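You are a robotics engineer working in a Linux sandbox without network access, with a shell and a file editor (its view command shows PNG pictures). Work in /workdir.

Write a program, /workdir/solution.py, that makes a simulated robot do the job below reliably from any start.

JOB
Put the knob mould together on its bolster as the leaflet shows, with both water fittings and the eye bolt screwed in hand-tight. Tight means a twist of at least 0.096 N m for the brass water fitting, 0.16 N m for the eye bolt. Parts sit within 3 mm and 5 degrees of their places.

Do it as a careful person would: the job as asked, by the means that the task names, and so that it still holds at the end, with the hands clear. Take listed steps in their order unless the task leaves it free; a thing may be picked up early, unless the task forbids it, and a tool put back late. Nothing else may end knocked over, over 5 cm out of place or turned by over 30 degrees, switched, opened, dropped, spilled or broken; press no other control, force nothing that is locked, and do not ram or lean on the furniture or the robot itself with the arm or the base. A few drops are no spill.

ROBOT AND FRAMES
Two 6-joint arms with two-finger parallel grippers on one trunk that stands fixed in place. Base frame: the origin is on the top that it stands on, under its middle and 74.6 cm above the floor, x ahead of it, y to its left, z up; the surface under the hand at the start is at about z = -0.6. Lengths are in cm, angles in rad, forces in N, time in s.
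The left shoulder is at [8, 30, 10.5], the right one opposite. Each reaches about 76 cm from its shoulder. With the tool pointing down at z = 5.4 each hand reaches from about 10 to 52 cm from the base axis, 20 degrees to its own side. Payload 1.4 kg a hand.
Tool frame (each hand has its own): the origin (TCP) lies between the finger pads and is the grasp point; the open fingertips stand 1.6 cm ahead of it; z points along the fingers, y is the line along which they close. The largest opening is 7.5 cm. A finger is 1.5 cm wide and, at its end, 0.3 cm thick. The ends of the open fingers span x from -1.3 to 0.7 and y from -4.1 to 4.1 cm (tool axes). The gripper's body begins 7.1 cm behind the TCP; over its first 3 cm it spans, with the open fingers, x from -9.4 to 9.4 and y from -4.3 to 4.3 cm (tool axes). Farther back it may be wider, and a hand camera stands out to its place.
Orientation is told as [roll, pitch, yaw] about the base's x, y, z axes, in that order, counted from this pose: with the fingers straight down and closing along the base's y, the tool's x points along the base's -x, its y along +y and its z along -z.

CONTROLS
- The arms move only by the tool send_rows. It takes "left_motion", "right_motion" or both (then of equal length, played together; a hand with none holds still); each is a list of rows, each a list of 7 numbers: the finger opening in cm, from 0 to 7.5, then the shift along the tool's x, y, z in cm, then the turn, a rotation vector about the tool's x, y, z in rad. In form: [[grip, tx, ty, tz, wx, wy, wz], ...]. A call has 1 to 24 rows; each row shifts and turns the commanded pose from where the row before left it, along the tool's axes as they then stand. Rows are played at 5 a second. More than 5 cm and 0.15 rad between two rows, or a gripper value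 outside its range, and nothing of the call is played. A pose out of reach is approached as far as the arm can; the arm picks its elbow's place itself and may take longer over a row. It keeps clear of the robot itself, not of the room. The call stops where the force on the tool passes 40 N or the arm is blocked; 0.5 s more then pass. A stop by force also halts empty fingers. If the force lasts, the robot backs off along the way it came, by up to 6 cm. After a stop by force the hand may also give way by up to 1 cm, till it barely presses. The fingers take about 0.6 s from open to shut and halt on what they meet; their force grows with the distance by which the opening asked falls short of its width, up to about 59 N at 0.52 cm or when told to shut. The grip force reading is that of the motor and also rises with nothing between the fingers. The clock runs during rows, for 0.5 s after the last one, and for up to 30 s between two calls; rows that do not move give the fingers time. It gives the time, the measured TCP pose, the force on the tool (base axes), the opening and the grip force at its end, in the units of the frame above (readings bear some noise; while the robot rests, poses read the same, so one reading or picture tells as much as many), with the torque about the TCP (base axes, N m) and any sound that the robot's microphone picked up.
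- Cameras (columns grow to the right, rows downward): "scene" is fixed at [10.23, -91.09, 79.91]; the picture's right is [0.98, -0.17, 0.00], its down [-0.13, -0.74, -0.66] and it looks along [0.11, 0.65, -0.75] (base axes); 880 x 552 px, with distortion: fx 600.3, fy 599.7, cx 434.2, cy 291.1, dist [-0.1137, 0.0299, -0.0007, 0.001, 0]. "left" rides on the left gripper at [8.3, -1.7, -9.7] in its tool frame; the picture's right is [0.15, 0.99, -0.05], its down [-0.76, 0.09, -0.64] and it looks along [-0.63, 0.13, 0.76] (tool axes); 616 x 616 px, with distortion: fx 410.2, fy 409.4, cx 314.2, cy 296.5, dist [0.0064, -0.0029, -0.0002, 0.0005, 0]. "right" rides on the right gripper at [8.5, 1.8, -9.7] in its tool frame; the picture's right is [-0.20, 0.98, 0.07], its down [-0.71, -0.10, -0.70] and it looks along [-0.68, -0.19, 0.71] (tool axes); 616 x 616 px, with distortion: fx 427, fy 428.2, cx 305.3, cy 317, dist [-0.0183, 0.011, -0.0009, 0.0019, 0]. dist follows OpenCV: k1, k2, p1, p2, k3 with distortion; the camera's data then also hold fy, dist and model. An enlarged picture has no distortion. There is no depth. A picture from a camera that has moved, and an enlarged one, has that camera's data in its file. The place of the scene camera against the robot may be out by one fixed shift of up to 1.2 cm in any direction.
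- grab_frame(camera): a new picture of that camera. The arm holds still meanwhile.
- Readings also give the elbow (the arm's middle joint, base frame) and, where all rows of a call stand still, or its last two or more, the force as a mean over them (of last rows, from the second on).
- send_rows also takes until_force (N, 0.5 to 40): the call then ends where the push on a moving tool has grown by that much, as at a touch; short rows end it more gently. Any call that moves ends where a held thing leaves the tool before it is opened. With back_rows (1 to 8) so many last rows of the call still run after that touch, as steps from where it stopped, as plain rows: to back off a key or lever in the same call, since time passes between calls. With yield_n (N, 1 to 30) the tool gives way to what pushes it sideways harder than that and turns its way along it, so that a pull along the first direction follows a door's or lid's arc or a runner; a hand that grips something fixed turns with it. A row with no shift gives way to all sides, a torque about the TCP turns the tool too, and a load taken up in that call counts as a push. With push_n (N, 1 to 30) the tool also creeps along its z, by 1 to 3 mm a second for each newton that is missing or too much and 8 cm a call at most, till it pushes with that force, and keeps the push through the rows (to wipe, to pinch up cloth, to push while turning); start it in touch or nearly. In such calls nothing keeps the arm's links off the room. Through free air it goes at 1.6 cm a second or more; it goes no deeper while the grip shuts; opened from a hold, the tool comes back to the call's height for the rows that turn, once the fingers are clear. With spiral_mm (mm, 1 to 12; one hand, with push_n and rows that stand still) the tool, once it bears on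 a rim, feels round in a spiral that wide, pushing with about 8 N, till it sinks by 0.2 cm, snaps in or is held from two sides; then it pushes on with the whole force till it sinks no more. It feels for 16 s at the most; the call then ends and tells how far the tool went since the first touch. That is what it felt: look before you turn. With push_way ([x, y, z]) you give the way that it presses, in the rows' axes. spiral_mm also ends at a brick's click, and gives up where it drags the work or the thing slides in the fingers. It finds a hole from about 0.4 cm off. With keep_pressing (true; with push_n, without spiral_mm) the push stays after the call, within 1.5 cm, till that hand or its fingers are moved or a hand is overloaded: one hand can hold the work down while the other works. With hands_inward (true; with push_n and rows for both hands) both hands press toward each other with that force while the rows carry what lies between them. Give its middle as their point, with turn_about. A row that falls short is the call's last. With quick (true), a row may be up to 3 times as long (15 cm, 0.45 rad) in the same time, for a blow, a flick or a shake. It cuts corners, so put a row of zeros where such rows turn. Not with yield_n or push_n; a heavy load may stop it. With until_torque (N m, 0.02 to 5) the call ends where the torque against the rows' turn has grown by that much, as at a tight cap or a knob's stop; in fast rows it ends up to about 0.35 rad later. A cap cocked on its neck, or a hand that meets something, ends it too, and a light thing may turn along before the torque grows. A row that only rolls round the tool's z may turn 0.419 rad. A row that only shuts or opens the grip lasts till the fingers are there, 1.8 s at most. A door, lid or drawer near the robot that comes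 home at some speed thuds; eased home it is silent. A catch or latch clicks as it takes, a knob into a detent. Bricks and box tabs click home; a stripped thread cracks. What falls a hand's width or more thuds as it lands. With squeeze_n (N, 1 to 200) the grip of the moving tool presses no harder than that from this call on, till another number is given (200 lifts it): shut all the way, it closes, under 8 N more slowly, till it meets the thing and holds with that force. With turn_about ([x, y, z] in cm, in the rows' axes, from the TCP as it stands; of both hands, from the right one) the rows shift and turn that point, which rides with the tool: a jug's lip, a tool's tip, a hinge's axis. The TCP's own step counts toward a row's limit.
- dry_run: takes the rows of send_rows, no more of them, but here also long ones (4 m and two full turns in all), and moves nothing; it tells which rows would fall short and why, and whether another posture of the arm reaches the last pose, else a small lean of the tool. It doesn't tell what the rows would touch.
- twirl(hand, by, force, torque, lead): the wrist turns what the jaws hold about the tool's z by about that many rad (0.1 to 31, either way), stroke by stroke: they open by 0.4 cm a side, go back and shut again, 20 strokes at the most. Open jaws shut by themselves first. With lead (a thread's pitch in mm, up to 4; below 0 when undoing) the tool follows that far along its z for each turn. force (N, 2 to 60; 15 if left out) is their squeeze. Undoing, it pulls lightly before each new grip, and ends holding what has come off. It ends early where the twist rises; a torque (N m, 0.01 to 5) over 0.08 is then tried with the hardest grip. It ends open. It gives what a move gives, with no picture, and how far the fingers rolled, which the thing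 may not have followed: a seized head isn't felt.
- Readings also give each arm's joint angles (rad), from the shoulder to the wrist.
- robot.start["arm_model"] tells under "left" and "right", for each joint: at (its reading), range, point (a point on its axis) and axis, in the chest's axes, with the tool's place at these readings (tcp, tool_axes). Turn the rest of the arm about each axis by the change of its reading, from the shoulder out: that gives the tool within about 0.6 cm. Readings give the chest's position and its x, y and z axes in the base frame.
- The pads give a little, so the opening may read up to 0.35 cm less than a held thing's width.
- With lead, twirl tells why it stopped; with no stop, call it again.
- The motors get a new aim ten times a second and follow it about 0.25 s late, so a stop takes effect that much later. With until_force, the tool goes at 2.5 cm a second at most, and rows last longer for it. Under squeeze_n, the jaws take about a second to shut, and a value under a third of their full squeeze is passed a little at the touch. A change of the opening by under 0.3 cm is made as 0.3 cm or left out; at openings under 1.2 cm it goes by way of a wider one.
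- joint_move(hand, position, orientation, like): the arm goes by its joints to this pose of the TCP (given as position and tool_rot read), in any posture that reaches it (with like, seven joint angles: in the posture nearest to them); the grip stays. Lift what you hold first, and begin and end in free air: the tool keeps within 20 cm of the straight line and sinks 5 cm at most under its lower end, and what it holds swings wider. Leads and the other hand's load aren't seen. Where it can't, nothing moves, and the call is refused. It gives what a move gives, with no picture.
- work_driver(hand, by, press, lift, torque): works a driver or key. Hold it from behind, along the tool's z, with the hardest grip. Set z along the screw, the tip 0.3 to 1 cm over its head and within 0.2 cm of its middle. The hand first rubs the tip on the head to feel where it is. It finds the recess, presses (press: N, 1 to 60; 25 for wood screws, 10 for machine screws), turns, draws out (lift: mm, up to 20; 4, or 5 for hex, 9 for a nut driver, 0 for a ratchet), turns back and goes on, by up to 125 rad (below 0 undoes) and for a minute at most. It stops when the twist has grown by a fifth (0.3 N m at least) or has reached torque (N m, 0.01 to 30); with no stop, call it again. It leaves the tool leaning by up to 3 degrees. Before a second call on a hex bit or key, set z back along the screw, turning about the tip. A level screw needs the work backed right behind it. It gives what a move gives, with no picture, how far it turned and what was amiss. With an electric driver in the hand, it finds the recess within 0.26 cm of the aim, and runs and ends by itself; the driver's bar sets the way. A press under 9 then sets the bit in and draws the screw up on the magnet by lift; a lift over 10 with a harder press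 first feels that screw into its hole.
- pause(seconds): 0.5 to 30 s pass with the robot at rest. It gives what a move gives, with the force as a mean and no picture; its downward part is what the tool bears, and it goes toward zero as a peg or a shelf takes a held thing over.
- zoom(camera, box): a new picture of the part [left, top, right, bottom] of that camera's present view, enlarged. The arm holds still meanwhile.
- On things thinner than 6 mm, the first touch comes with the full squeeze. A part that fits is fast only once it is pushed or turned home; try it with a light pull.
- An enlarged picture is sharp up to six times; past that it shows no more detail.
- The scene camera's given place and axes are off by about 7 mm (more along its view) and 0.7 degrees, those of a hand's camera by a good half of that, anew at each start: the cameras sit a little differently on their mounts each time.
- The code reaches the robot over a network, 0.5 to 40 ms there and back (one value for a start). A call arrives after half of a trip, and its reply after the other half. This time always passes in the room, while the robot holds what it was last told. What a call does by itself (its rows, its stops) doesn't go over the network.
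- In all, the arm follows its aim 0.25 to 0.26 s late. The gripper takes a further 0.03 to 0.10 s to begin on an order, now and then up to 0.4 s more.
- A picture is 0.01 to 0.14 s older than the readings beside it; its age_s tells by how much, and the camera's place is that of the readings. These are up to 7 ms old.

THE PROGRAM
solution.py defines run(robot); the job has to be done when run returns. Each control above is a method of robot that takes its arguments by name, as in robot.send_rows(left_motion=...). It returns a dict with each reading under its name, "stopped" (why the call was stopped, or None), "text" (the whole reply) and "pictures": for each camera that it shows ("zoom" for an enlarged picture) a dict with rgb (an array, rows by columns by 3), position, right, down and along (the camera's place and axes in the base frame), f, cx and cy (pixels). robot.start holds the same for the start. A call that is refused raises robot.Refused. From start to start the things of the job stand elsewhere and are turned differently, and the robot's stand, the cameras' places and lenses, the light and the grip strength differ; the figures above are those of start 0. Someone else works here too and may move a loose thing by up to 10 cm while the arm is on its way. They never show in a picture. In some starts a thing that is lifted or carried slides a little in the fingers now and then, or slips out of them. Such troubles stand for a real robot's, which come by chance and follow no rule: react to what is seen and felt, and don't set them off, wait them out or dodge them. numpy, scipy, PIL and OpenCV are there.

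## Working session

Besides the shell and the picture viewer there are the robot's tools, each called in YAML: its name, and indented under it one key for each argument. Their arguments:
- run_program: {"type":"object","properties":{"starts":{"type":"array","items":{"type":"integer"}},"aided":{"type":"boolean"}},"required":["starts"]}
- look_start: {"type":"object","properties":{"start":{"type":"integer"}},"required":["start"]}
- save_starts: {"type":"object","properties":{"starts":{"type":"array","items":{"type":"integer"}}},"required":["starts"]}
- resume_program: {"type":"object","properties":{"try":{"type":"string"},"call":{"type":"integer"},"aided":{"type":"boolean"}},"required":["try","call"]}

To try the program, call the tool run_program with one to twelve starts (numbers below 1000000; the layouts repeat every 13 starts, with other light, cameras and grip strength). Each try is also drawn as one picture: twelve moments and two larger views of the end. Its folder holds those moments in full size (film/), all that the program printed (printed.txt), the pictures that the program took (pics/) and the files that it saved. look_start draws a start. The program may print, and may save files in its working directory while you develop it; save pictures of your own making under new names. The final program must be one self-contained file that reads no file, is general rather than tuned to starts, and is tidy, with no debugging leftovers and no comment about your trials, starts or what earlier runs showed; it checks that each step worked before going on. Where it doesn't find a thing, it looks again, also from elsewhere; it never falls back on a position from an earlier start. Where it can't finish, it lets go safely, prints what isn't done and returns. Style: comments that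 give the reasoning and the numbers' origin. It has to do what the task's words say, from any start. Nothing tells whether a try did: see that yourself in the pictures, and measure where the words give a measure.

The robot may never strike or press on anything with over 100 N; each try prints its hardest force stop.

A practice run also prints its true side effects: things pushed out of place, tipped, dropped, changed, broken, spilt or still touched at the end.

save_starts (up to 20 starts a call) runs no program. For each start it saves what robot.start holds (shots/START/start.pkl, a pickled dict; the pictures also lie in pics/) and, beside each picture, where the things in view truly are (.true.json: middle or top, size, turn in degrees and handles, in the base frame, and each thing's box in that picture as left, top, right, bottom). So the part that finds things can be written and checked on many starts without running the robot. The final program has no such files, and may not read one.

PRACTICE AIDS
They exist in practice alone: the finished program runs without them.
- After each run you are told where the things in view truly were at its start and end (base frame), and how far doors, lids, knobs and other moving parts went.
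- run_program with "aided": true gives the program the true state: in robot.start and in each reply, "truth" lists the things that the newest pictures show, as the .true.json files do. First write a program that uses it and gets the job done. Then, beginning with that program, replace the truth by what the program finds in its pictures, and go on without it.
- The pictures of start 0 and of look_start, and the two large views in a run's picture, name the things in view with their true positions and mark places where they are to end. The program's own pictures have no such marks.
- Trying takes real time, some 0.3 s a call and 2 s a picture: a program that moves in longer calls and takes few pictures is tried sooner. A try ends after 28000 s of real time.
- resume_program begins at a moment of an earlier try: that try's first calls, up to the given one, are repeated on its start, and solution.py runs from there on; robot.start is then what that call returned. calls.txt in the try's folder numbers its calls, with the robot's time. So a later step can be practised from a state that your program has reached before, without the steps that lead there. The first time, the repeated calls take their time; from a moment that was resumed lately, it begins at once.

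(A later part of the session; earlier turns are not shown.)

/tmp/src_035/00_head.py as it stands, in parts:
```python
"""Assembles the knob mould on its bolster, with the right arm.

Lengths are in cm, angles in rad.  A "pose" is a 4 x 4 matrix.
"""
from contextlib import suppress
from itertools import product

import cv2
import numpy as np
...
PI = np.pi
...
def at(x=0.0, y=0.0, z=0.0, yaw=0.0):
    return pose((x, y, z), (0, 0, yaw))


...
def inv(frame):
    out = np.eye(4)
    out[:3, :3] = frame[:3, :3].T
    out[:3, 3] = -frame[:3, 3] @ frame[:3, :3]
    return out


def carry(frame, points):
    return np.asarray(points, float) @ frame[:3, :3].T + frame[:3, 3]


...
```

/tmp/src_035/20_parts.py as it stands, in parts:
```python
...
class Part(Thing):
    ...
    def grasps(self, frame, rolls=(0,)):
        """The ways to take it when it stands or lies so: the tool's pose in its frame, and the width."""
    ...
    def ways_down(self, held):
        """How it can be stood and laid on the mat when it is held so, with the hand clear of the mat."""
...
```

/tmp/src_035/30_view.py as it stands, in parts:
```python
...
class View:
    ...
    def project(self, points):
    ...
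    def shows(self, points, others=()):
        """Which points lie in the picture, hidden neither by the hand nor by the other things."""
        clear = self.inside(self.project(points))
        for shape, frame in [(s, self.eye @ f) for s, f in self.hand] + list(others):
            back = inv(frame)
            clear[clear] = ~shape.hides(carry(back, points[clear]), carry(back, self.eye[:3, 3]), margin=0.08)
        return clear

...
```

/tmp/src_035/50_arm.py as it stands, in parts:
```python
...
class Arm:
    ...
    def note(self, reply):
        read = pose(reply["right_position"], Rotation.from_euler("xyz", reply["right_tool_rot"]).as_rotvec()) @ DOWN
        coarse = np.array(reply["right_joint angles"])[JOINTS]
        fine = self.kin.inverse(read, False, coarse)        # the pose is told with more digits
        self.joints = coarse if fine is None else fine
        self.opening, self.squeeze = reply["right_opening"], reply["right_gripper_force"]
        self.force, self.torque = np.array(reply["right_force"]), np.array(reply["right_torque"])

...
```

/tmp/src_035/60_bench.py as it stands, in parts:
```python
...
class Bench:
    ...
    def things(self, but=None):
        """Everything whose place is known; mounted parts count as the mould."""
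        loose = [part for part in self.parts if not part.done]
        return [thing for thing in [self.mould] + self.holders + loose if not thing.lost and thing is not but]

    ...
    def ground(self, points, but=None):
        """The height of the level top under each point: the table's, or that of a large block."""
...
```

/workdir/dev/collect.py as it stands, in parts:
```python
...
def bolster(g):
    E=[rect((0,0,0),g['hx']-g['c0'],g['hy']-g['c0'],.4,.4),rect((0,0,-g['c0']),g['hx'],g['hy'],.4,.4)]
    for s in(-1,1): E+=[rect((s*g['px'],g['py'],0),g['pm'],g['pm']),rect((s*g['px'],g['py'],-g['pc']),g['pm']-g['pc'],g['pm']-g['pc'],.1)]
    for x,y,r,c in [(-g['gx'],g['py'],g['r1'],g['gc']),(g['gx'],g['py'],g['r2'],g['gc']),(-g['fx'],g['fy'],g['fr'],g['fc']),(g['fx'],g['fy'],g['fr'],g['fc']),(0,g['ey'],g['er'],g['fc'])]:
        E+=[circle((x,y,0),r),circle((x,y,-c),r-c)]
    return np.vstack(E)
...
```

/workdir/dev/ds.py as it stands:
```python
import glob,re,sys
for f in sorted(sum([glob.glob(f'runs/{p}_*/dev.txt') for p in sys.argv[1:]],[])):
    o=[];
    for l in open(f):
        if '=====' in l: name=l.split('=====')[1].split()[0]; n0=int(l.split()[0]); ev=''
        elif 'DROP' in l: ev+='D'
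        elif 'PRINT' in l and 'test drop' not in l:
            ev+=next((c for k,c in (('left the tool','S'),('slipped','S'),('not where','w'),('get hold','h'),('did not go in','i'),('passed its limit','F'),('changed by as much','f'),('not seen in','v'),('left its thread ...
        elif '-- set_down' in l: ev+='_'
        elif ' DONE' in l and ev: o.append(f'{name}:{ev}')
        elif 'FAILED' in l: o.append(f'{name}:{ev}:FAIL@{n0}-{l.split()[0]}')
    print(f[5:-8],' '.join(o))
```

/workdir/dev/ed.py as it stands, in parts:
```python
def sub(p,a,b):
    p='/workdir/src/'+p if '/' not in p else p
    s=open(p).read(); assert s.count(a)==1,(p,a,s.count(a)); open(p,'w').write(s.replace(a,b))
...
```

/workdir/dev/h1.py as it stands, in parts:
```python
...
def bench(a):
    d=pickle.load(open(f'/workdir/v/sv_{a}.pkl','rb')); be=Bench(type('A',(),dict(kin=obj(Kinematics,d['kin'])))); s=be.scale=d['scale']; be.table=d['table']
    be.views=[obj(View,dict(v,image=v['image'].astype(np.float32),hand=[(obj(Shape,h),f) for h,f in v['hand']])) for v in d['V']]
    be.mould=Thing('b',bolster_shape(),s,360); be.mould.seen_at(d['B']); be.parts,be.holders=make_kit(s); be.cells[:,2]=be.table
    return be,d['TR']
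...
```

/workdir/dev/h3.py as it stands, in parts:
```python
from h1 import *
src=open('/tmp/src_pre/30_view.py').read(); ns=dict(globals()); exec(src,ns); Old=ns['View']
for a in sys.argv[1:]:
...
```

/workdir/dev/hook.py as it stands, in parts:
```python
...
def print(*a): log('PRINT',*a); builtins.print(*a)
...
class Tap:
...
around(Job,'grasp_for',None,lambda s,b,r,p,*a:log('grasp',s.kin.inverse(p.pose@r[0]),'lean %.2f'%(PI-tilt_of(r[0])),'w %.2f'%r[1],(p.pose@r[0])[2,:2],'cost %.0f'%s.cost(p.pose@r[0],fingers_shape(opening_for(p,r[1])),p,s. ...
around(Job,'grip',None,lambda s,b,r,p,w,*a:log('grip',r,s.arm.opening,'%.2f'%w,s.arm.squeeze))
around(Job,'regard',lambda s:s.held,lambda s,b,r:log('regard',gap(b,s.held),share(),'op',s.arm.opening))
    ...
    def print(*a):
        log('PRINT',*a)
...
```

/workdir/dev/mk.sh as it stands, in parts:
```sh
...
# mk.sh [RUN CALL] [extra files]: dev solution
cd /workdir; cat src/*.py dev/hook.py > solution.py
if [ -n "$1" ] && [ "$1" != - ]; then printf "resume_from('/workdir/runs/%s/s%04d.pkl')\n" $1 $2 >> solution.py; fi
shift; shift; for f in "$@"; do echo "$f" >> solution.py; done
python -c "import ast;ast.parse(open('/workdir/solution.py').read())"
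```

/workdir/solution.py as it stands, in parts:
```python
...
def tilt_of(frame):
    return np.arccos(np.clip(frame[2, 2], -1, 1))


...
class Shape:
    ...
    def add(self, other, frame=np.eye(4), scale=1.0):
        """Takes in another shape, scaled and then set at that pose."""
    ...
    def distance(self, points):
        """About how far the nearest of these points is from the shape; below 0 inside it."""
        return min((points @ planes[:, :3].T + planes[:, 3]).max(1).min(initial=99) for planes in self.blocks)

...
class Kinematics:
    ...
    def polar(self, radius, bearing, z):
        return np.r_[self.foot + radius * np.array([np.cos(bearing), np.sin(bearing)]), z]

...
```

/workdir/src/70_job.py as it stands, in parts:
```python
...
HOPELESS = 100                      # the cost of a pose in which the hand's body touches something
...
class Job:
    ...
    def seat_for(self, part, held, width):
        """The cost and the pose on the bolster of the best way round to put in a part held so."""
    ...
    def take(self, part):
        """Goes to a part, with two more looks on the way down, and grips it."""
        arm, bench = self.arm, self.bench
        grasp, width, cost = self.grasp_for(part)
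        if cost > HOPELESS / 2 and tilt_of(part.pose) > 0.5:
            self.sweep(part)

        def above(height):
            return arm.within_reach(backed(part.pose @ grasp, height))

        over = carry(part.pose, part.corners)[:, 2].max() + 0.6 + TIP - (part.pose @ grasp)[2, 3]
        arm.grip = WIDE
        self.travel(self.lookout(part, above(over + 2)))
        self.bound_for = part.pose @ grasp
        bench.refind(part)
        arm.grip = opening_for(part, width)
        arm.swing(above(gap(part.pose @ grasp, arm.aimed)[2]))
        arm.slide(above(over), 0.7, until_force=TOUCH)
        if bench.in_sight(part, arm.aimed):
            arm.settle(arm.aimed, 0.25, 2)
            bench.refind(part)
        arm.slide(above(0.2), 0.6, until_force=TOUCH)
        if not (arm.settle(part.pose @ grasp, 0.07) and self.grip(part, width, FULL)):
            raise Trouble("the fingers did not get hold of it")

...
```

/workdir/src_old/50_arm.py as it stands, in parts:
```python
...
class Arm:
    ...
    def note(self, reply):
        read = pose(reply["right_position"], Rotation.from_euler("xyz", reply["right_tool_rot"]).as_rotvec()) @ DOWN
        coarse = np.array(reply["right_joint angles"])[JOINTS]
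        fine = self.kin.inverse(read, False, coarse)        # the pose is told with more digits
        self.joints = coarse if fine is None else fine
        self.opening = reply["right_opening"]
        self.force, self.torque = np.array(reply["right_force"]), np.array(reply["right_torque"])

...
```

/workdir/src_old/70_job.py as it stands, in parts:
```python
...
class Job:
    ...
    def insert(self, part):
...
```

```bash
cd /workdir; python dev/ds.py 035; awk '/===== OUT/{f=1} /===== eye/{exit} f' runs/035_start14/dev.txt | grep -E "grasp|PRINT|cands.*\{|set_down" | grep -v '!!' | cut -c1-130 | tail -28
```

```text
035_start1 IN:DP_ OUT:DP_Swr_S_ eye:D thin:D
035_start14 IN:Dh OUT:DP_ii:FAIL@160-497 eye:D thin:D
035_start17 IN:DhhP_ OUT:Dhhh eye:D thin:DP
035_start27 IN:DP_ OUT:Dhhh eye:D thin:D
035_start30 IN:Dhhhhhhhh OUT:D eye:D thin:DP_
 160 grasp [ 1.223  0.453  1.661  1.01   1.554 -0.302] lean 0.00 w 1.82 [0. 0.] cost 0
 179 PRINT The OUT water fitting: test drop.
 206 cands [(25.7, -10.3, -0.0, 89)] 1 {(25.8, -10.2, -0.3, 90), (21.0, -16.5, 3.7, 0)}
 206 grasp [0.601 0.229 2.019 0.884 1.554 1.17 ] lean 1.56 w 1.01 [-0.002 -0.   ] cost 68
 213 PRINT The OUT water fitting: it had to be pushed out of a gap.
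 239 cands [(14.7, -9.9, -0.2, 91)] 1 {(14.6, -9.9, -0.4, 90), (21.0, -16.5, 3.7, 0)}
 239 grasp [ 1.155 -0.237  2.476  0.548  1.528 -0.013] lean 1.24 w 2.10 [-0.334 -0.   ] cost 3
 251 -- set_down
 272 grasp [-1.569 -0.179  2.653 -0.125  1.192 -0.327] lean 0.74 w 1.01 [-0.74 -0.  ] cost 0
 384 PRINT The OUT water fitting: it did not go in.
 493 PRINT The OUT water fitting: it did not go in.
 497 -- set_down
```

```bash
cd /workdir; awk '$1>=280 && $1<=330' runs/035_start14/dev.txt | cut -c1-165 | awk '!/    at/ || NR%3==0' | head -30; echo; awk '/===== OUT/{exit} /DROP/{f=1} f' runs/035_start30/dev.txt | grep -E "grasp|grip" | cut -c1-120 | head -14; awk '/===== OUT/{f=1} /===== eye/{exit} f' runs/035_start27/dev.txt | grep -E "grasp|grip" | cut -c1-120 | head -9
```

```text
 280 refind None [ 0.017  0.143  0.013  0.002 -0.    -0.   ] share 0.59/209
 285 grip True 0.84 1.01 58.6
 285 -- lift
 286     lift 2.54 lead 0.45 F -1 0.84
 287     lift 3.43 lead 0.56 F 0 0.84
 288 regard [ 0.005 -0.023 -0.044  0.012 -0.001  0.004] share 0.56/98 op 0.84
 288 -- start
 288 -- travel
 294 regard [ 0.005 -0.004 -0.007  0.005  0.    -0.003] share 0.58/95 op 0.84
 295 mould [-0.126  0.129 -0.042  0.001  0.003  0.002] share 0.62/646
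 297     at [-0.005 -0.047  1.354  0.005  0.002 -1.744] lead [ 0.052  0.057  0.048  0.005  0.006 -0.003] F [ 0.  -0.4 -0.3] M -0.02 0.84 
 298 regard [-0.001 -0.001  0.006  0.001  0.001 -0.001] share 0.57/96 op 0.84
 299 mould [0. 0. 0. 0. 0. 0.] share 0.64/517
 300     at [-0.149 -0.103  1.181 -0.011  0.005 -1.746] lead [ 0.135 -0.017 -0.01  -0.003  0.002 -0.002] F [ 0.6 -0.2  0.8] M -0.01 0.84 
 303     at [-0.111 -0.03   1.181 -0.009 -0.003 -1.746] lead [ 0.215 -0.272 -0.194 -0.019 -0.017  0.006] F [ 0.1 -0.4  0.7] M -0.02 0.84 
 306     at [-0.045 -0.001  1.19  -0.001  0.006 -1.745] lead [ 0.282 -0.406 -0.386 -0.028 -0.005 -0.   ] F [ 0.3 -0.2  2.1] M 0.03 0.84 
 306 -- lower
 308     at [-0.101  0.029  1.147 -0.011  0.001 -1.752] lead [ 0.214 -0.511 -0.741 -0.037 -0.016  0.009] F [-1.  -0.1  2.7] M 0.0 0.84 
 311 regard [-0.    -0.004 -0.002  0.002 -0.    -0.   ] share 0.58/96 op 0.84
 312 mould [0. 0. 0. 0. 0. 0.] share 0.64/541
 314     at [ 0.058  0.052  1.414  0.004  0.    -1.748] lead [ 0.055 -0.013  0.086  0.     0.002 -0.   ] F [ 0.3  0.3 -0.6] M 0.02 0.84 
 315 regard [ 0.001  0.001 -0.002  0.001 -0.    -0.001] share 0.59/96 op 0.84
 316 mould [0. 0. 0. 0. 0. 0.] share 0.64/529
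 317     at [ 0.03   0.015  1.237 -0.002 -0.001 -1.747] lead [ 0.045  0.044  0.015  0.    -0.001  0.001] F [-0.6  0.7  0.7] M 0.01 0.84 
 320     at [-0.046  0.018  1.193 -0.004  0.003 -1.747] lead [ 0.01   0.003 -0.204 -0.007 -0.004  0.005] F [-1.1  0.2  1.8] M 0.05 0.84 
 323     at [-0.094  0.017  1.184 -0.004  0.005 -1.748] lead [ 0.002 -0.111 -0.411 -0.02  -0.002  0.008] F [ 0.5 -0.2  2.8] M 0.03 0.84 
 323 -- lower
 325     at [-0.121  0.034  1.172 -0.008  0.008 -1.748] lead [-0.027 -0.194 -0.796 -0.03  -0.001  0.01 ] F [ 0.3 -1.8  3.2] M -0.01 0.84 
 327 regard [-0.001 -0.001 -0.007  0.001 -0.001 -0.001] share 0.57/96 op 0.84
 328 mould [0. 0. 0. 0. 0. 0.] share 0.63/582

  81 grasp [ 0.978  0.077  2.139  0.929  1.529 -1.119] lean 0.00 w 1.81 [0. 0.] cost 69
  99 grasp [0.709 0.137 2.079 0.938 1.535 0.711] lean 0.00 w 1.81 [0. 0.] cost 68
 117 grasp [ 0.659 -0.014  2.238  0.932  1.534  1.703] lean 0.00 w 1.81 [0. 0.] cost 69
 135 grasp [ 0.848  0.081  2.123  0.848  1.514 -0.193] lean 0.10 w 1.81 [-0.1  0. ] cost 68
 153 grasp [ 0.805 -0.009  2.209  0.816  1.678  0.8  ] lean 0.20 w 1.81 [-0.199  0.   ] cost 67
 171 grasp [ 0.98   0.079  2.139  0.928  1.529 -1.11 ] lean 0.00 w 1.81 [0. 0.] cost 72
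 189 grasp [ 0.649 -0.012  2.238  0.93   1.534  1.702] lean 0.00 w 1.81 [0. 0.] cost 72
 207 grasp [ 0.848  0.081  2.122  0.848  1.515 -0.188] lean 0.10 w 1.81 [-0.1  0. ] cost 73
 225 grasp [ 0.631 -0.035  2.254  0.874  1.037 -1.453] lean 0.50 w 1.81 [-0.479  0.   ] cost 70
 239 grip True 1.68 1.81 54.8
 267 grasp [ 0.41  -0.177  2.258  1.078  1.537  1.262] lean 0.00 w 1.81 [0.003 0.   ] cost 1
 278 grip True 1.68 1.81 55.2
 237 grasp [ 1.068  0.545  1.512  1.065  1.548 -0.465] lean 0.00 w 1.82 [0. 0.] cost 0
 252 grip True 1.7 1.82 58.3
 287 grasp [0.705 0.282 1.924 0.921 1.55  0.524] lean 0.00 w 1.82 [0. 0.] cost 68
 305 grasp [0.622 0.157 2.081 0.887 1.549 1.489] lean 0.00 w 1.82 [0. 0.] cost 71
 323 grasp [0.708 0.285 1.921 0.92  1.549 0.527] lean 0.00 w 1.82 [0. 0.] cost 71
 341 grasp [ 0.762  0.032  2.197  0.633  1.407 -0.44 ] lean 0.30 w 1.82 [-0.296  0.   ] cost 65
 351 grip True 1.7 1.82 58.9
```

```bash
cd /workdir; python - <<'E'
import sys; sys.path.insert(0,'dev')
from ed import *
sub('70_job.py',"if cost > HOPELESS / 2 and tilt_of(part.pose) > 0.5:","if cost > HOPELESS / 2 and self.shunned:        # it has fallen, or the fingers have not fitted round it")
sub('50_arm.py','self.opening, self.squeeze = reply["right_opening"], reply["right_gripper_force"]','self.opening = reply["right_opening"]')
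sub('dev/hook.py',",s.arm.squeeze)",")")
E
cat src/*.py > solution.py; python - <<'E'
import ast,re,collections
s=open('/workdir/solution.py').read(); t=ast.parse(s)
c=collections.Counter(re.findall(r'[A-Za-z_]\w*',re.sub(r'#.*|"""[\s\S]*?"""','',s)))
defs=set()
for n in ast.walk(t):
    if isinstance(n,(ast.FunctionDef,ast.ClassDef)): defs.add(n.name)
    elif isinstance(n,ast.Name) and isinstance(n.ctx,ast.Store): defs.add(n.id)
    elif isinstance(n,ast.Attribute) and isinstance(n.ctx,ast.Store): defs.add(n.attr)
print('once',[d for d in defs if c[d]<2])
for f in ast.walk(t):
    if isinstance(f,ast.FunctionDef):
        st={n.id for n in ast.walk(f) if isinstance(n,ast.Name) and isinstance(n.ctx,ast.Store)}|{a.arg for a in f.args.args}; ld={n.id for n in ast.walk(f) if isinstance(n,ast.Name) and isinstance(n.ctx,ast.Load)}
        if st-ld-{'_','self'}: print(f.name,st-ld-{'_','self'})
for i,l in enumerate(s.split('\n')):
    if len(l)>120: print(i+1,len(l),l.strip())
E
```

```text
once ['run']
415 123 for waist, yaw, roll in product(self.waists, (side, side + PI) if up[2] > -0.95 else np.arange(4) * PI / 2, rolls):
575 122 column, row = np.moveaxis((np.clip((pixels + 0.5) / self.size, 0, 0.999) * field.shape[:0:-1]).astype(int), -1, 0)
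1084 122 return np.vstack([carry(thing.pose, thing.shape.edges[::2, :3]) for thing in self.things(but)] + [self.strangers])
1191 126 fresh = np.concatenate([view.sample(view.fresh, view.project(points[view.shows(points, screens)])) for view in views])
1395 123 route = np.array([kin.polar(*spot, 0)[:2] for a, b in zip(corners, corners[1:]) for spot in np.linspace(a, b, 25)])
1423 122 rooms += [shape.distance(carry(inv(frame), points)), (corners[:, 2] - self.bench.ground(corners, part)).min()]
1466 131 better = [grasp for grasp, width in part.grasps(rest) if tilt_of(rest) > 0.5 and self.gets_on(part, inv(grasp), width)]
1479 125 return any(tilt_of(rest) == 0 for rest in part.ways_down(held)) or self.seat_for(part, held, width)[0] < HOPELESS / 2
1582 123 turned = [pose((0, 0, 1), (0, turn, 0)) @ at(z=-1) @ self.held for turn in np.arange(-most, most + 0.01, 0.15)]
```

```bash
cd /workdir; python - <<'E'
import sys; sys.path.insert(0,'dev')
from ed import *
sub('20_parts.py',"        for waist, yaw, roll in product(self.waists, (side, side + PI) if up[2] > -0.95 else np.arange(4) * PI / 2, rolls):",
"        yaws = (side, side + PI) if up[2] > -0.95 else np.arange(4) * PI / 2      # on its head, any side will do\n        for waist, yaw, roll in product(self.waists, yaws, rolls):")
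sub('30_view.py',"        column, row = np.moveaxis((np.clip((pixels + 0.5) / self.size, 0, 0.999) * field.shape[:0:-1]).astype(int), -1, 0)",
"        cells = np.clip((pixels + 0.5) / self.size, 0, 0.999) * field.shape[:0:-1]\n        column, row = np.moveaxis(cells.astype(int), -1, 0)")
sub('60_bench.py',"        return np.vstack([carry(thing.pose, thing.shape.edges[::2, :3]) for thing in self.things(but)] + [self.strangers])",
"        known = [carry(thing.pose, thing.shape.edges[::2, :3]) for thing in self.things(but)]\n        return np.vstack(known + [self.strangers])")
sub('60_bench.py',"view.project(points[view.shows(points, screens)])) for view in views])","view.project(points[view.shows(points, screens)]))\n                                for view in views])")
sub('70_job.py',"np.array([kin.polar(*spot, 0)[:2] for a, b in","np.array([kin.polar(*spot, 0)[:2]\n                          for a, b in")
sub('70_job.py',"            rooms += [shape.distance(carry(inv(frame), points)), (corners[:, 2] - self.bench.ground(corners, part)).min()]",
"            aloft = corners[:, 2] - self.bench.ground(corners, part)\n            rooms += [shape.distance(carry(inv(frame), points)), aloft.min()]")
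sub('70_job.py',"in part.grasps(rest) if tilt_of","in part.grasps(rest)\n                      if tilt_of")
sub('70_job.py',"        return any(tilt_of(rest) == 0 for rest in part.ways_down(held)) or self.seat_for(part, held, width)[0] < HOPELESS / 2",
"        on_mat = any(tilt_of(rest) == 0 for rest in part.ways_down(held))\n        return on_mat or self.seat_for(part, held, width)[0] < HOPELESS / 2")
sub('70_job.py',"@ at(z=-1) @ self.held for turn in","@ at(z=-1) @ self.held\n                      for turn in")
sub('00_head.py','''"""Assembles the knob mould on its bolster, with the right arm.

Lengths''','''"""Assembles the knob mould on its bolster, with the right arm.

The hand's camera looks over the bench, and gauges the arm's errors against the bolster.  Each
part is found by laying its edges on the pictures, taken, measured in the fingers, put in, pushed
or screwed home, and measured in its seat before the next one is begun.  A part that has been moved
or has fallen is sought again.

Lengths''')
E
cat src/*.py > solution.py; python -c "import solution"; awk 'length>120' solution.py; wc -l solution.py; rm -rf /tmp/src_036; cp -r src /tmp/src_036; cd dev; timeout 500 python p1.py 031_start36 2 | cut -c1-150
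```

```text
1803 solution.py
IN water 2s g0.00 c0 | g0.89 c2
OUT wate 2s g0.00 c0 | g0.74 c1
eye bolt 5s g0.00 c0 | g1.46 LAY21 g1.21 c4
round co 8s g0.30 c0 | g2.11 LAY23 g1.01 UP32 g0.00 c0
oblong c 8s g0.10 c0 | g1.57 LAY27 g1.01 UP32 g0.00 c0
thick pi 12s g0.00 c0 | g1.81 LAY25 g1.21 c0
thin pil 13s g0.00 c1 | g1.59 LAY35 g0.74 c1
cavity p 0s g0.00 c4
sprue bu 6s g0.00 c0 | g2.51 LAY26 g1.16 c0
locating 0s g0.00 c0
```

run_program:
  starts: [106,107,108,109,110,111]

```text
start 106: the program ran to its end; ended at 1117 s after 834 calls; force stops 0; side effects: none; picture: runs/036_start106/film.png
truly, at the start (base frame, cm): thick guide pillar middle [25.2, -6.5, 3.2], turned -85.0 degrees; thin guide pillar middle [19.4, -7.0, 2.9], turned -85.0 degrees; round knob core middle [31.6, 4.7, 1.7], turned -102.0 degrees; oblong cap core middle [29.8, -9.8, 1.7], turned 15.0 degrees; cavity plate middle [14.7, -46.3, 1.2], turned -105.0 degrees; sprue bush middle [30.6, -38.1, 2.3], turned -85.0 degrees; locating ring middle [37.4, -54.8, 0.5], turned -70.0 degrees; brass water fitting middle [24.7, -0.8, 2.2], turned -85.0 degrees; brass water fitting middle [18.9, -1.3, 2.2], turned -85.0 degrees; eye bolt middle [31.1, -43.4, 4.2], turned -85.0 degrees; leaflet middle [47.9, -22.2, 12.2], turned -80.0 degrees; crate middle [33.4, 32.3, 3.3], turned 6.0 degrees; mould bolster middle [28.2, -22.4, 1.6], turned -85.0 degrees; crate middle [63.2, 30.7, 5.9], turned -80.0 degrees
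truly, at the end (base frame, cm): thick guide pillar middle [27.7, -16.9, 4.2], turned -45.0 degrees; thin guide pillar middle [28.7, -28.0, 3.9], turned 133.0 degrees; cavity plate middle [28.2, -22.4, 4.6], turned -85.0 degrees; sprue bush middle [28.2, -22.4, 5.4], turned -46.0 degrees; locating ring middle [28.1, -22.4, 6.6], turned -83.0 degrees; brass water fitting middle [22.8, -18.1, 4.0], turned 12.0 degrees; brass water fitting middle [23.7, -27.7, 4.0], turned -68.0 degrees; eye bolt middle [33.2, -22.0, 4.6], turned -70.0 degrees; crate middle [33.4, 32.3, 3.3], turned 6.0 degrees; mould bolster middle [28.2, -22.4, 1.6], turned -85.0 degrees; leaflet middle [47.9, -22.2, 12.2], turned -80.0 degrees; crate middle [63.2, 30.7, 5.9], turned -80.0 degrees
The mould is put together.

start 107: the program ran to its end; ended at 1554 s after 884 calls; force stops 0; side effects: none; picture: runs/036_start107/film.png
truly, at the start (base frame, cm): thick guide pillar middle [22.4, -12.2, 3.5], turned -95.0 degrees; thin guide pillar middle [28.6, -12.7, 3.1], turned -95.0 degrees; round knob core middle [37.2, -5.2, 1.8], turned -89.0 degrees; oblong cap core middle [36.3, -12.4, 1.8], turned 41.0 degrees; cavity plate middle [15.8, -49.1, 1.3], turned -76.0 degrees; sprue bush middle [28.5, -44.2, 2.5], turned -95.0 degrees; locating ring middle [33.3, -61.9, 0.5], turned -85.0 degrees; brass water fitting middle [29.1, -6.4, 2.4], turned -95.0 degrees; brass water fitting middle [22.9, -5.9, 2.4], turned -95.0 degrees; eye bolt middle [28.0, -50.0, 4.6], turned -95.0 degrees; crate middle [44.9, 28.8, 3.6], turned -5.0 degrees; crate middle [34.2, -80.6, 3.6], turned -34.0 degrees; mould bolster middle [33.2, -28.6, 1.7], turned -110.0 degrees; crate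 middle [74.8, 16.9, 10.4], turned -93.0 degrees
truly, at the end (base frame, cm): thick guide pillar middle [35.3, -22.8, 4.6], turned -100.0 degrees; thin guide pillar middle [31.2, -34.3, 4.2], turned 149.0 degrees; cavity plate middle [33.2, -28.5, 5.0], turned -110.0 degrees; sprue bush middle [33.2, -28.5, 5.9], turned -49.0 degrees; locating ring middle [33.2, -28.5, 7.1], turned -144.0 degrees; brass water fitting middle [26.3, -31.7, 4.4], turned 119.0 degrees; brass water fitting middle [29.9, -21.8, 4.4], turned 139.0 degrees; eye bolt middle [38.3, -30.4, 5.0], turned 85.0 degrees; crate middle [44.9, 28.8, 3.6], turned -5.0 degrees; mould bolster middle [33.2, -28.6, 1.7], turned -110.0 degrees; leaflet middle [58.0, -30.9, 14.0], turned -80.0 degrees; crate middle [74.8, 16.9, 10.4], turned -93.0 degrees
The mould is put together.

start 108: the program ran to its end; ended at 1107 s after 837 calls; force stops 0; side effects: none; picture: runs/036_start108/film.png
truly, at the start (base frame, cm): thick guide pillar middle [26.3, -7.4, 3.5], turned -88.0 degrees; thin guide pillar middle [19.9, -7.5, 3.1], turned -88.0 degrees; round knob core middle [40.9, 0.3, 1.8], turned -53.0 degrees; oblong cap core middle [33.9, -2.9, 1.8], turned 11.0 degrees; cavity plate middle [17.4, -50.9, 1.3], turned -88.0 degrees; sprue bush middle [29.6, -38.6, 2.5], turned -88.0 degrees; locating ring middle [37.4, -53.0, 0.5], turned -107.0 degrees; brass water fitting middle [26.1, -1.0, 2.3], turned -88.0 degrees; brass water fitting middle [19.7, -1.2, 2.3], turned -88.0 degrees; eye bolt middle [29.8, -44.6, 4.6], turned -88.0 degrees; crate middle [37.5, 32.5, 3.5], turned 4.0 degrees; leaflet middle [52.4, -27.5, 12.7], turned -93.0 degrees; mould bolster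 middle [28.1, -23.1, 1.7], turned -88.0 degrees; crate middle [66.5, 25.2, 5.6], turned -80.0 degrees; crate middle [39.1, -72.1, 3.5], turned 179.0 degrees
truly, at the end (base frame, cm): thick guide pillar middle [27.9, -17.0, 4.6], turned -70.0 degrees; thin guide pillar middle [28.3, -29.3, 4.2], turned 151.0 degrees; cavity plate middle [28.1, -23.1, 5.0], turned -88.0 degrees; sprue bush middle [28.0, -23.1, 5.9], turned -51.0 degrees; locating ring middle [28.0, -23.1, 7.2], turned -8.0 degrees; brass water fitting middle [22.4, -18.0, 4.4], turned 102.0 degrees; brass water fitting middle [22.8, -28.6, 4.4], turned 23.0 degrees; eye bolt middle [33.6, -23.0, 5.1], turned 77.0 degrees; crate middle [37.5, 32.5, 3.5], turned 4.0 degrees; mould bolster middle [28.1, -23.1, 1.7], turned -88.0 degrees; leaflet middle [52.4, -27.5, 12.7], turned -93.0 degrees; crate middle [66.5, 25.2, 5.6], turned -80.0 degrees
The mould is put together.

start 109: the program ran to its end; ended at 1454 s after 903 calls; force stops 0; side effects: none; picture: runs/036_start109/film.png
truly, at the start (base frame, cm): thick guide pillar middle [23.0, -8.6, 3.2], turned -91.0 degrees; thin guide pillar middle [29.0, -8.8, 2.8], turned -91.0 degrees; oblong cap core middle [46.4, -14.7, 1.6], turned 13.0 degrees; cavity plate middle [15.2, -47.3, 1.1], turned -75.0 degrees; sprue bush middle [30.9, -40.5, 2.2], turned -91.0 degrees; locating ring middle [36.1, -59.9, 0.3], turned -129.0 degrees; brass water fitting middle [29.2, -2.7, 2.1], turned -91.0 degrees; brass water fitting middle [23.1, -2.6, 2.1], turned -91.0 degrees; eye bolt middle [30.7, -46.1, 4.3], turned -91.0 degrees; crate middle [42.1, 31.3, 3.0], turned -7.0 degrees; mould bolster middle [32.7, -26.6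, 1.4], turned -98.0 degrees; leaflet middle [62.4, -26.0, 13.9], turned -91.0 degrees; crate middle [70.7, 25.4, 5.4], turned -97.0 degrees
truly, at the end (base frame, cm): thick guide pillar middle [33.4, -20.8, 4.2], turned -59.0 degrees; thin guide pillar middle [31.9, -32.4, 3.9], turned 151.0 degrees; cavity plate middle [32.6, -26.6, 4.6], turned -98.0 degrees; sprue bush middle [32.6, -26.6, 5.5], turned -57.0 degrees; locating ring middle [32.7, -26.5, 6.7], turned 161.0 degrees; brass water fitting middle [26.8, -30.9, 4.0], turned -20.0 degrees; brass water fitting middle [28.2, -20.9, 4.0], turned -1.0 degrees; eye bolt middle [37.9, -27.3, 4.7], turned 39.0 degrees; crate middle [42.1, 31.3, 3.0], turned -7.0 degrees; mould bolster middle [32.7, -26.6, 1.4], turned -98.0 degrees; crate middle [70.7, 25.4, 5.4], turned -97.0 degrees; leaflet middle [62.4, -26.0, 13.9], turned -91.0 degrees
The eye bolt: stopped in row 1 (right hand): the held thing left the tool; the commanded pose is now the measured one.
The mould is put together.

start 110: the program ran to its end; ended at 1637 s after 930 calls; force stops 0; side effects: none; picture: runs/036_start110/film.png
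truly, at the start (base frame, cm): thick guide pillar middle [19.3, -4.7, 3.2], turned -87.0 degrees; thin guide pillar middle [25.6, -4.4, 2.8], turned -87.0 degrees; round knob core middle [35.2, 0.4, 1.5], turned -141.0 degrees; oblong cap core middle [29.9, 3.3, 1.5], turned 5.0 degrees; cavity plate middle [20.3, -43.6, 1.0], turned -78.0 degrees; sprue bush middle [29.4, -35.8, 2.2], turned -87.0 degrees; locating ring middle [38.5, -42.5, 0.2], turned -73.0 degrees; brass water fitting middle [25.3, 1.8, 2.1], turned -87.0 degrees; brass water fitting middle [19.0, 1.5, 2.1], turned -87.0 degrees; eye bolt middle [29.7, -41.6, 4.3], turned -87.0 degrees; crate middle [35.1, 34.2, 3.0], turned 4.0 degrees; mould bolster middle [31.6, -18.9, 1.4], turned -60.0 degrees; crate middle [64.5, 31.5, 6.0], turned -89.0 degrees; leaflet middle [57.5, -9.9, 12.4], turned -70.0 degrees; crate middle [39.6, -67.6, 3.0], turned -12.0 degrees
truly, at the end (base frame, cm): thick guide pillar middle [28.6, -13.7, 4.2], turned -51.0 degrees; thin guide pillar middle [34.6, -24.1, 3.9], turned 177.0 degrees; cavity plate middle [31.6, -18.9, 4.7], turned -60.0 degrees; sprue bush middle [31.6, -18.9, 5.5], turned -60.0 degrees; locating ring middle [31.6, -18.9, 6.8], turned -23.0 degrees; brass water fitting middle [24.3, -17.1, 4.0], turned -9.0 degrees; brass water fitting middle [29.5, -26.1, 4.0], turned 31.0 degrees; eye bolt middle [36.3, -16.2, 4.7], turned -26.0 degrees; crate middle [35.1, 34.2, 3.0], turned 4.0 degrees; mould bolster middle [31.6, -18.9, 1.4], turned -60.0 degrees; crate middle [64.5, 31.5, 6.0], turned -89.0 degrees; leaflet middle [57.5, -9.9, 12.4], turned -70.0 degrees
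The oblong core: it is not where it was seen.
The mould is put together.

start 111: the program ran to its end; ended at 1267 s after 963 calls; force stops 0; side effects: none; picture: runs/036_start111/film.png
truly, at the start (base frame, cm): thick guide pillar middle [26.9, -12.8, 3.0], turned -97.0 degrees; thin guide pillar middle [20.5, -12.0, 2.6], turned -97.0 degrees; round knob core middle [32.6, -8.7, 1.2], turned -117.0 degrees; oblong cap core middle [33.3, -14.6, 1.2], turned -36.0 degrees; cavity plate middle [9.7, -50.4, 0.7], turned -45.0 degrees; sprue bush middle [25.5, -44.1, 1.9], turned -97.0 degrees; locating ring middle [25.1, -57.5, -0.1], turned -106.0 degrees; brass water fitting middle [27.6, -6.4, 1.8], turned -97.0 degrees; brass water fitting middle [21.2, -5.6, 1.8], turned -97.0 degrees; eye bolt middle [24.8, -50.0, 4.1], turned -97.0 degrees; crate middle [43.2, 24.8, 2.7], turned -6.0 degrees; leaflet middle [51.3, -33.6, 13.3], turned -110.0 degrees; mould bolster middle [28.1, -30.5, 1.1], turned -102.0 degrees; crate middle [70.3, 17.0, 13.4], turned 76.0 degrees
truly, at the end (base frame, cm): thick guide pillar middle [29.4, -24.4, 4.0], turned -91.0 degrees; thin guide pillar middle [26.8, -36.6, 3.7], turned 140.0 degrees; cavity plate middle [28.1, -30.5, 4.5], turned -102.0 degrees; sprue bush middle [28.1, -30.5, 5.4], turned -19.0 degrees; locating ring middle [28.1, -30.5, 6.7], turned -41.0 degrees; brass water fitting middle [23.7, -24.1, 3.8], turned 10.0 degrees; brass water fitting middle [21.5, -34.6, 3.8], turned -49.0 degrees; eye bolt middle [33.5, -31.7, 4.5], turned -84.0 degrees; crate middle [43.2, 24.8, 2.7], turned -6.0 degrees; mould bolster middle [28.1, -30.5, 1.1], turned -102.0 degrees; leaflet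 middle [51.3, -33.6, 13.3], turned -110.0 degrees; crate middle [70.3, 17.0, 13.4], turned 76.0 degrees
The sprue bush: stopped in row 6 (right hand): the held thing left the tool; the commanded pose is now the measured one.
The mould is put together.
```

```bash
cd /workdir && cat src/*.py | diff - solution.py && echo same && wc -l solution.py && cat runs/036_start109/printed.txt && ls runs | tail -8
```

```text
same
1803 solution.py
The eye bolt: stopped in row 1 (right hand): the held thing left the tool; the commanded pose is now the measured one.
The mould is put together.
035_start27
035_start30
036_start106
036_start107
036_start108
036_start109
036_start110
036_start111
```

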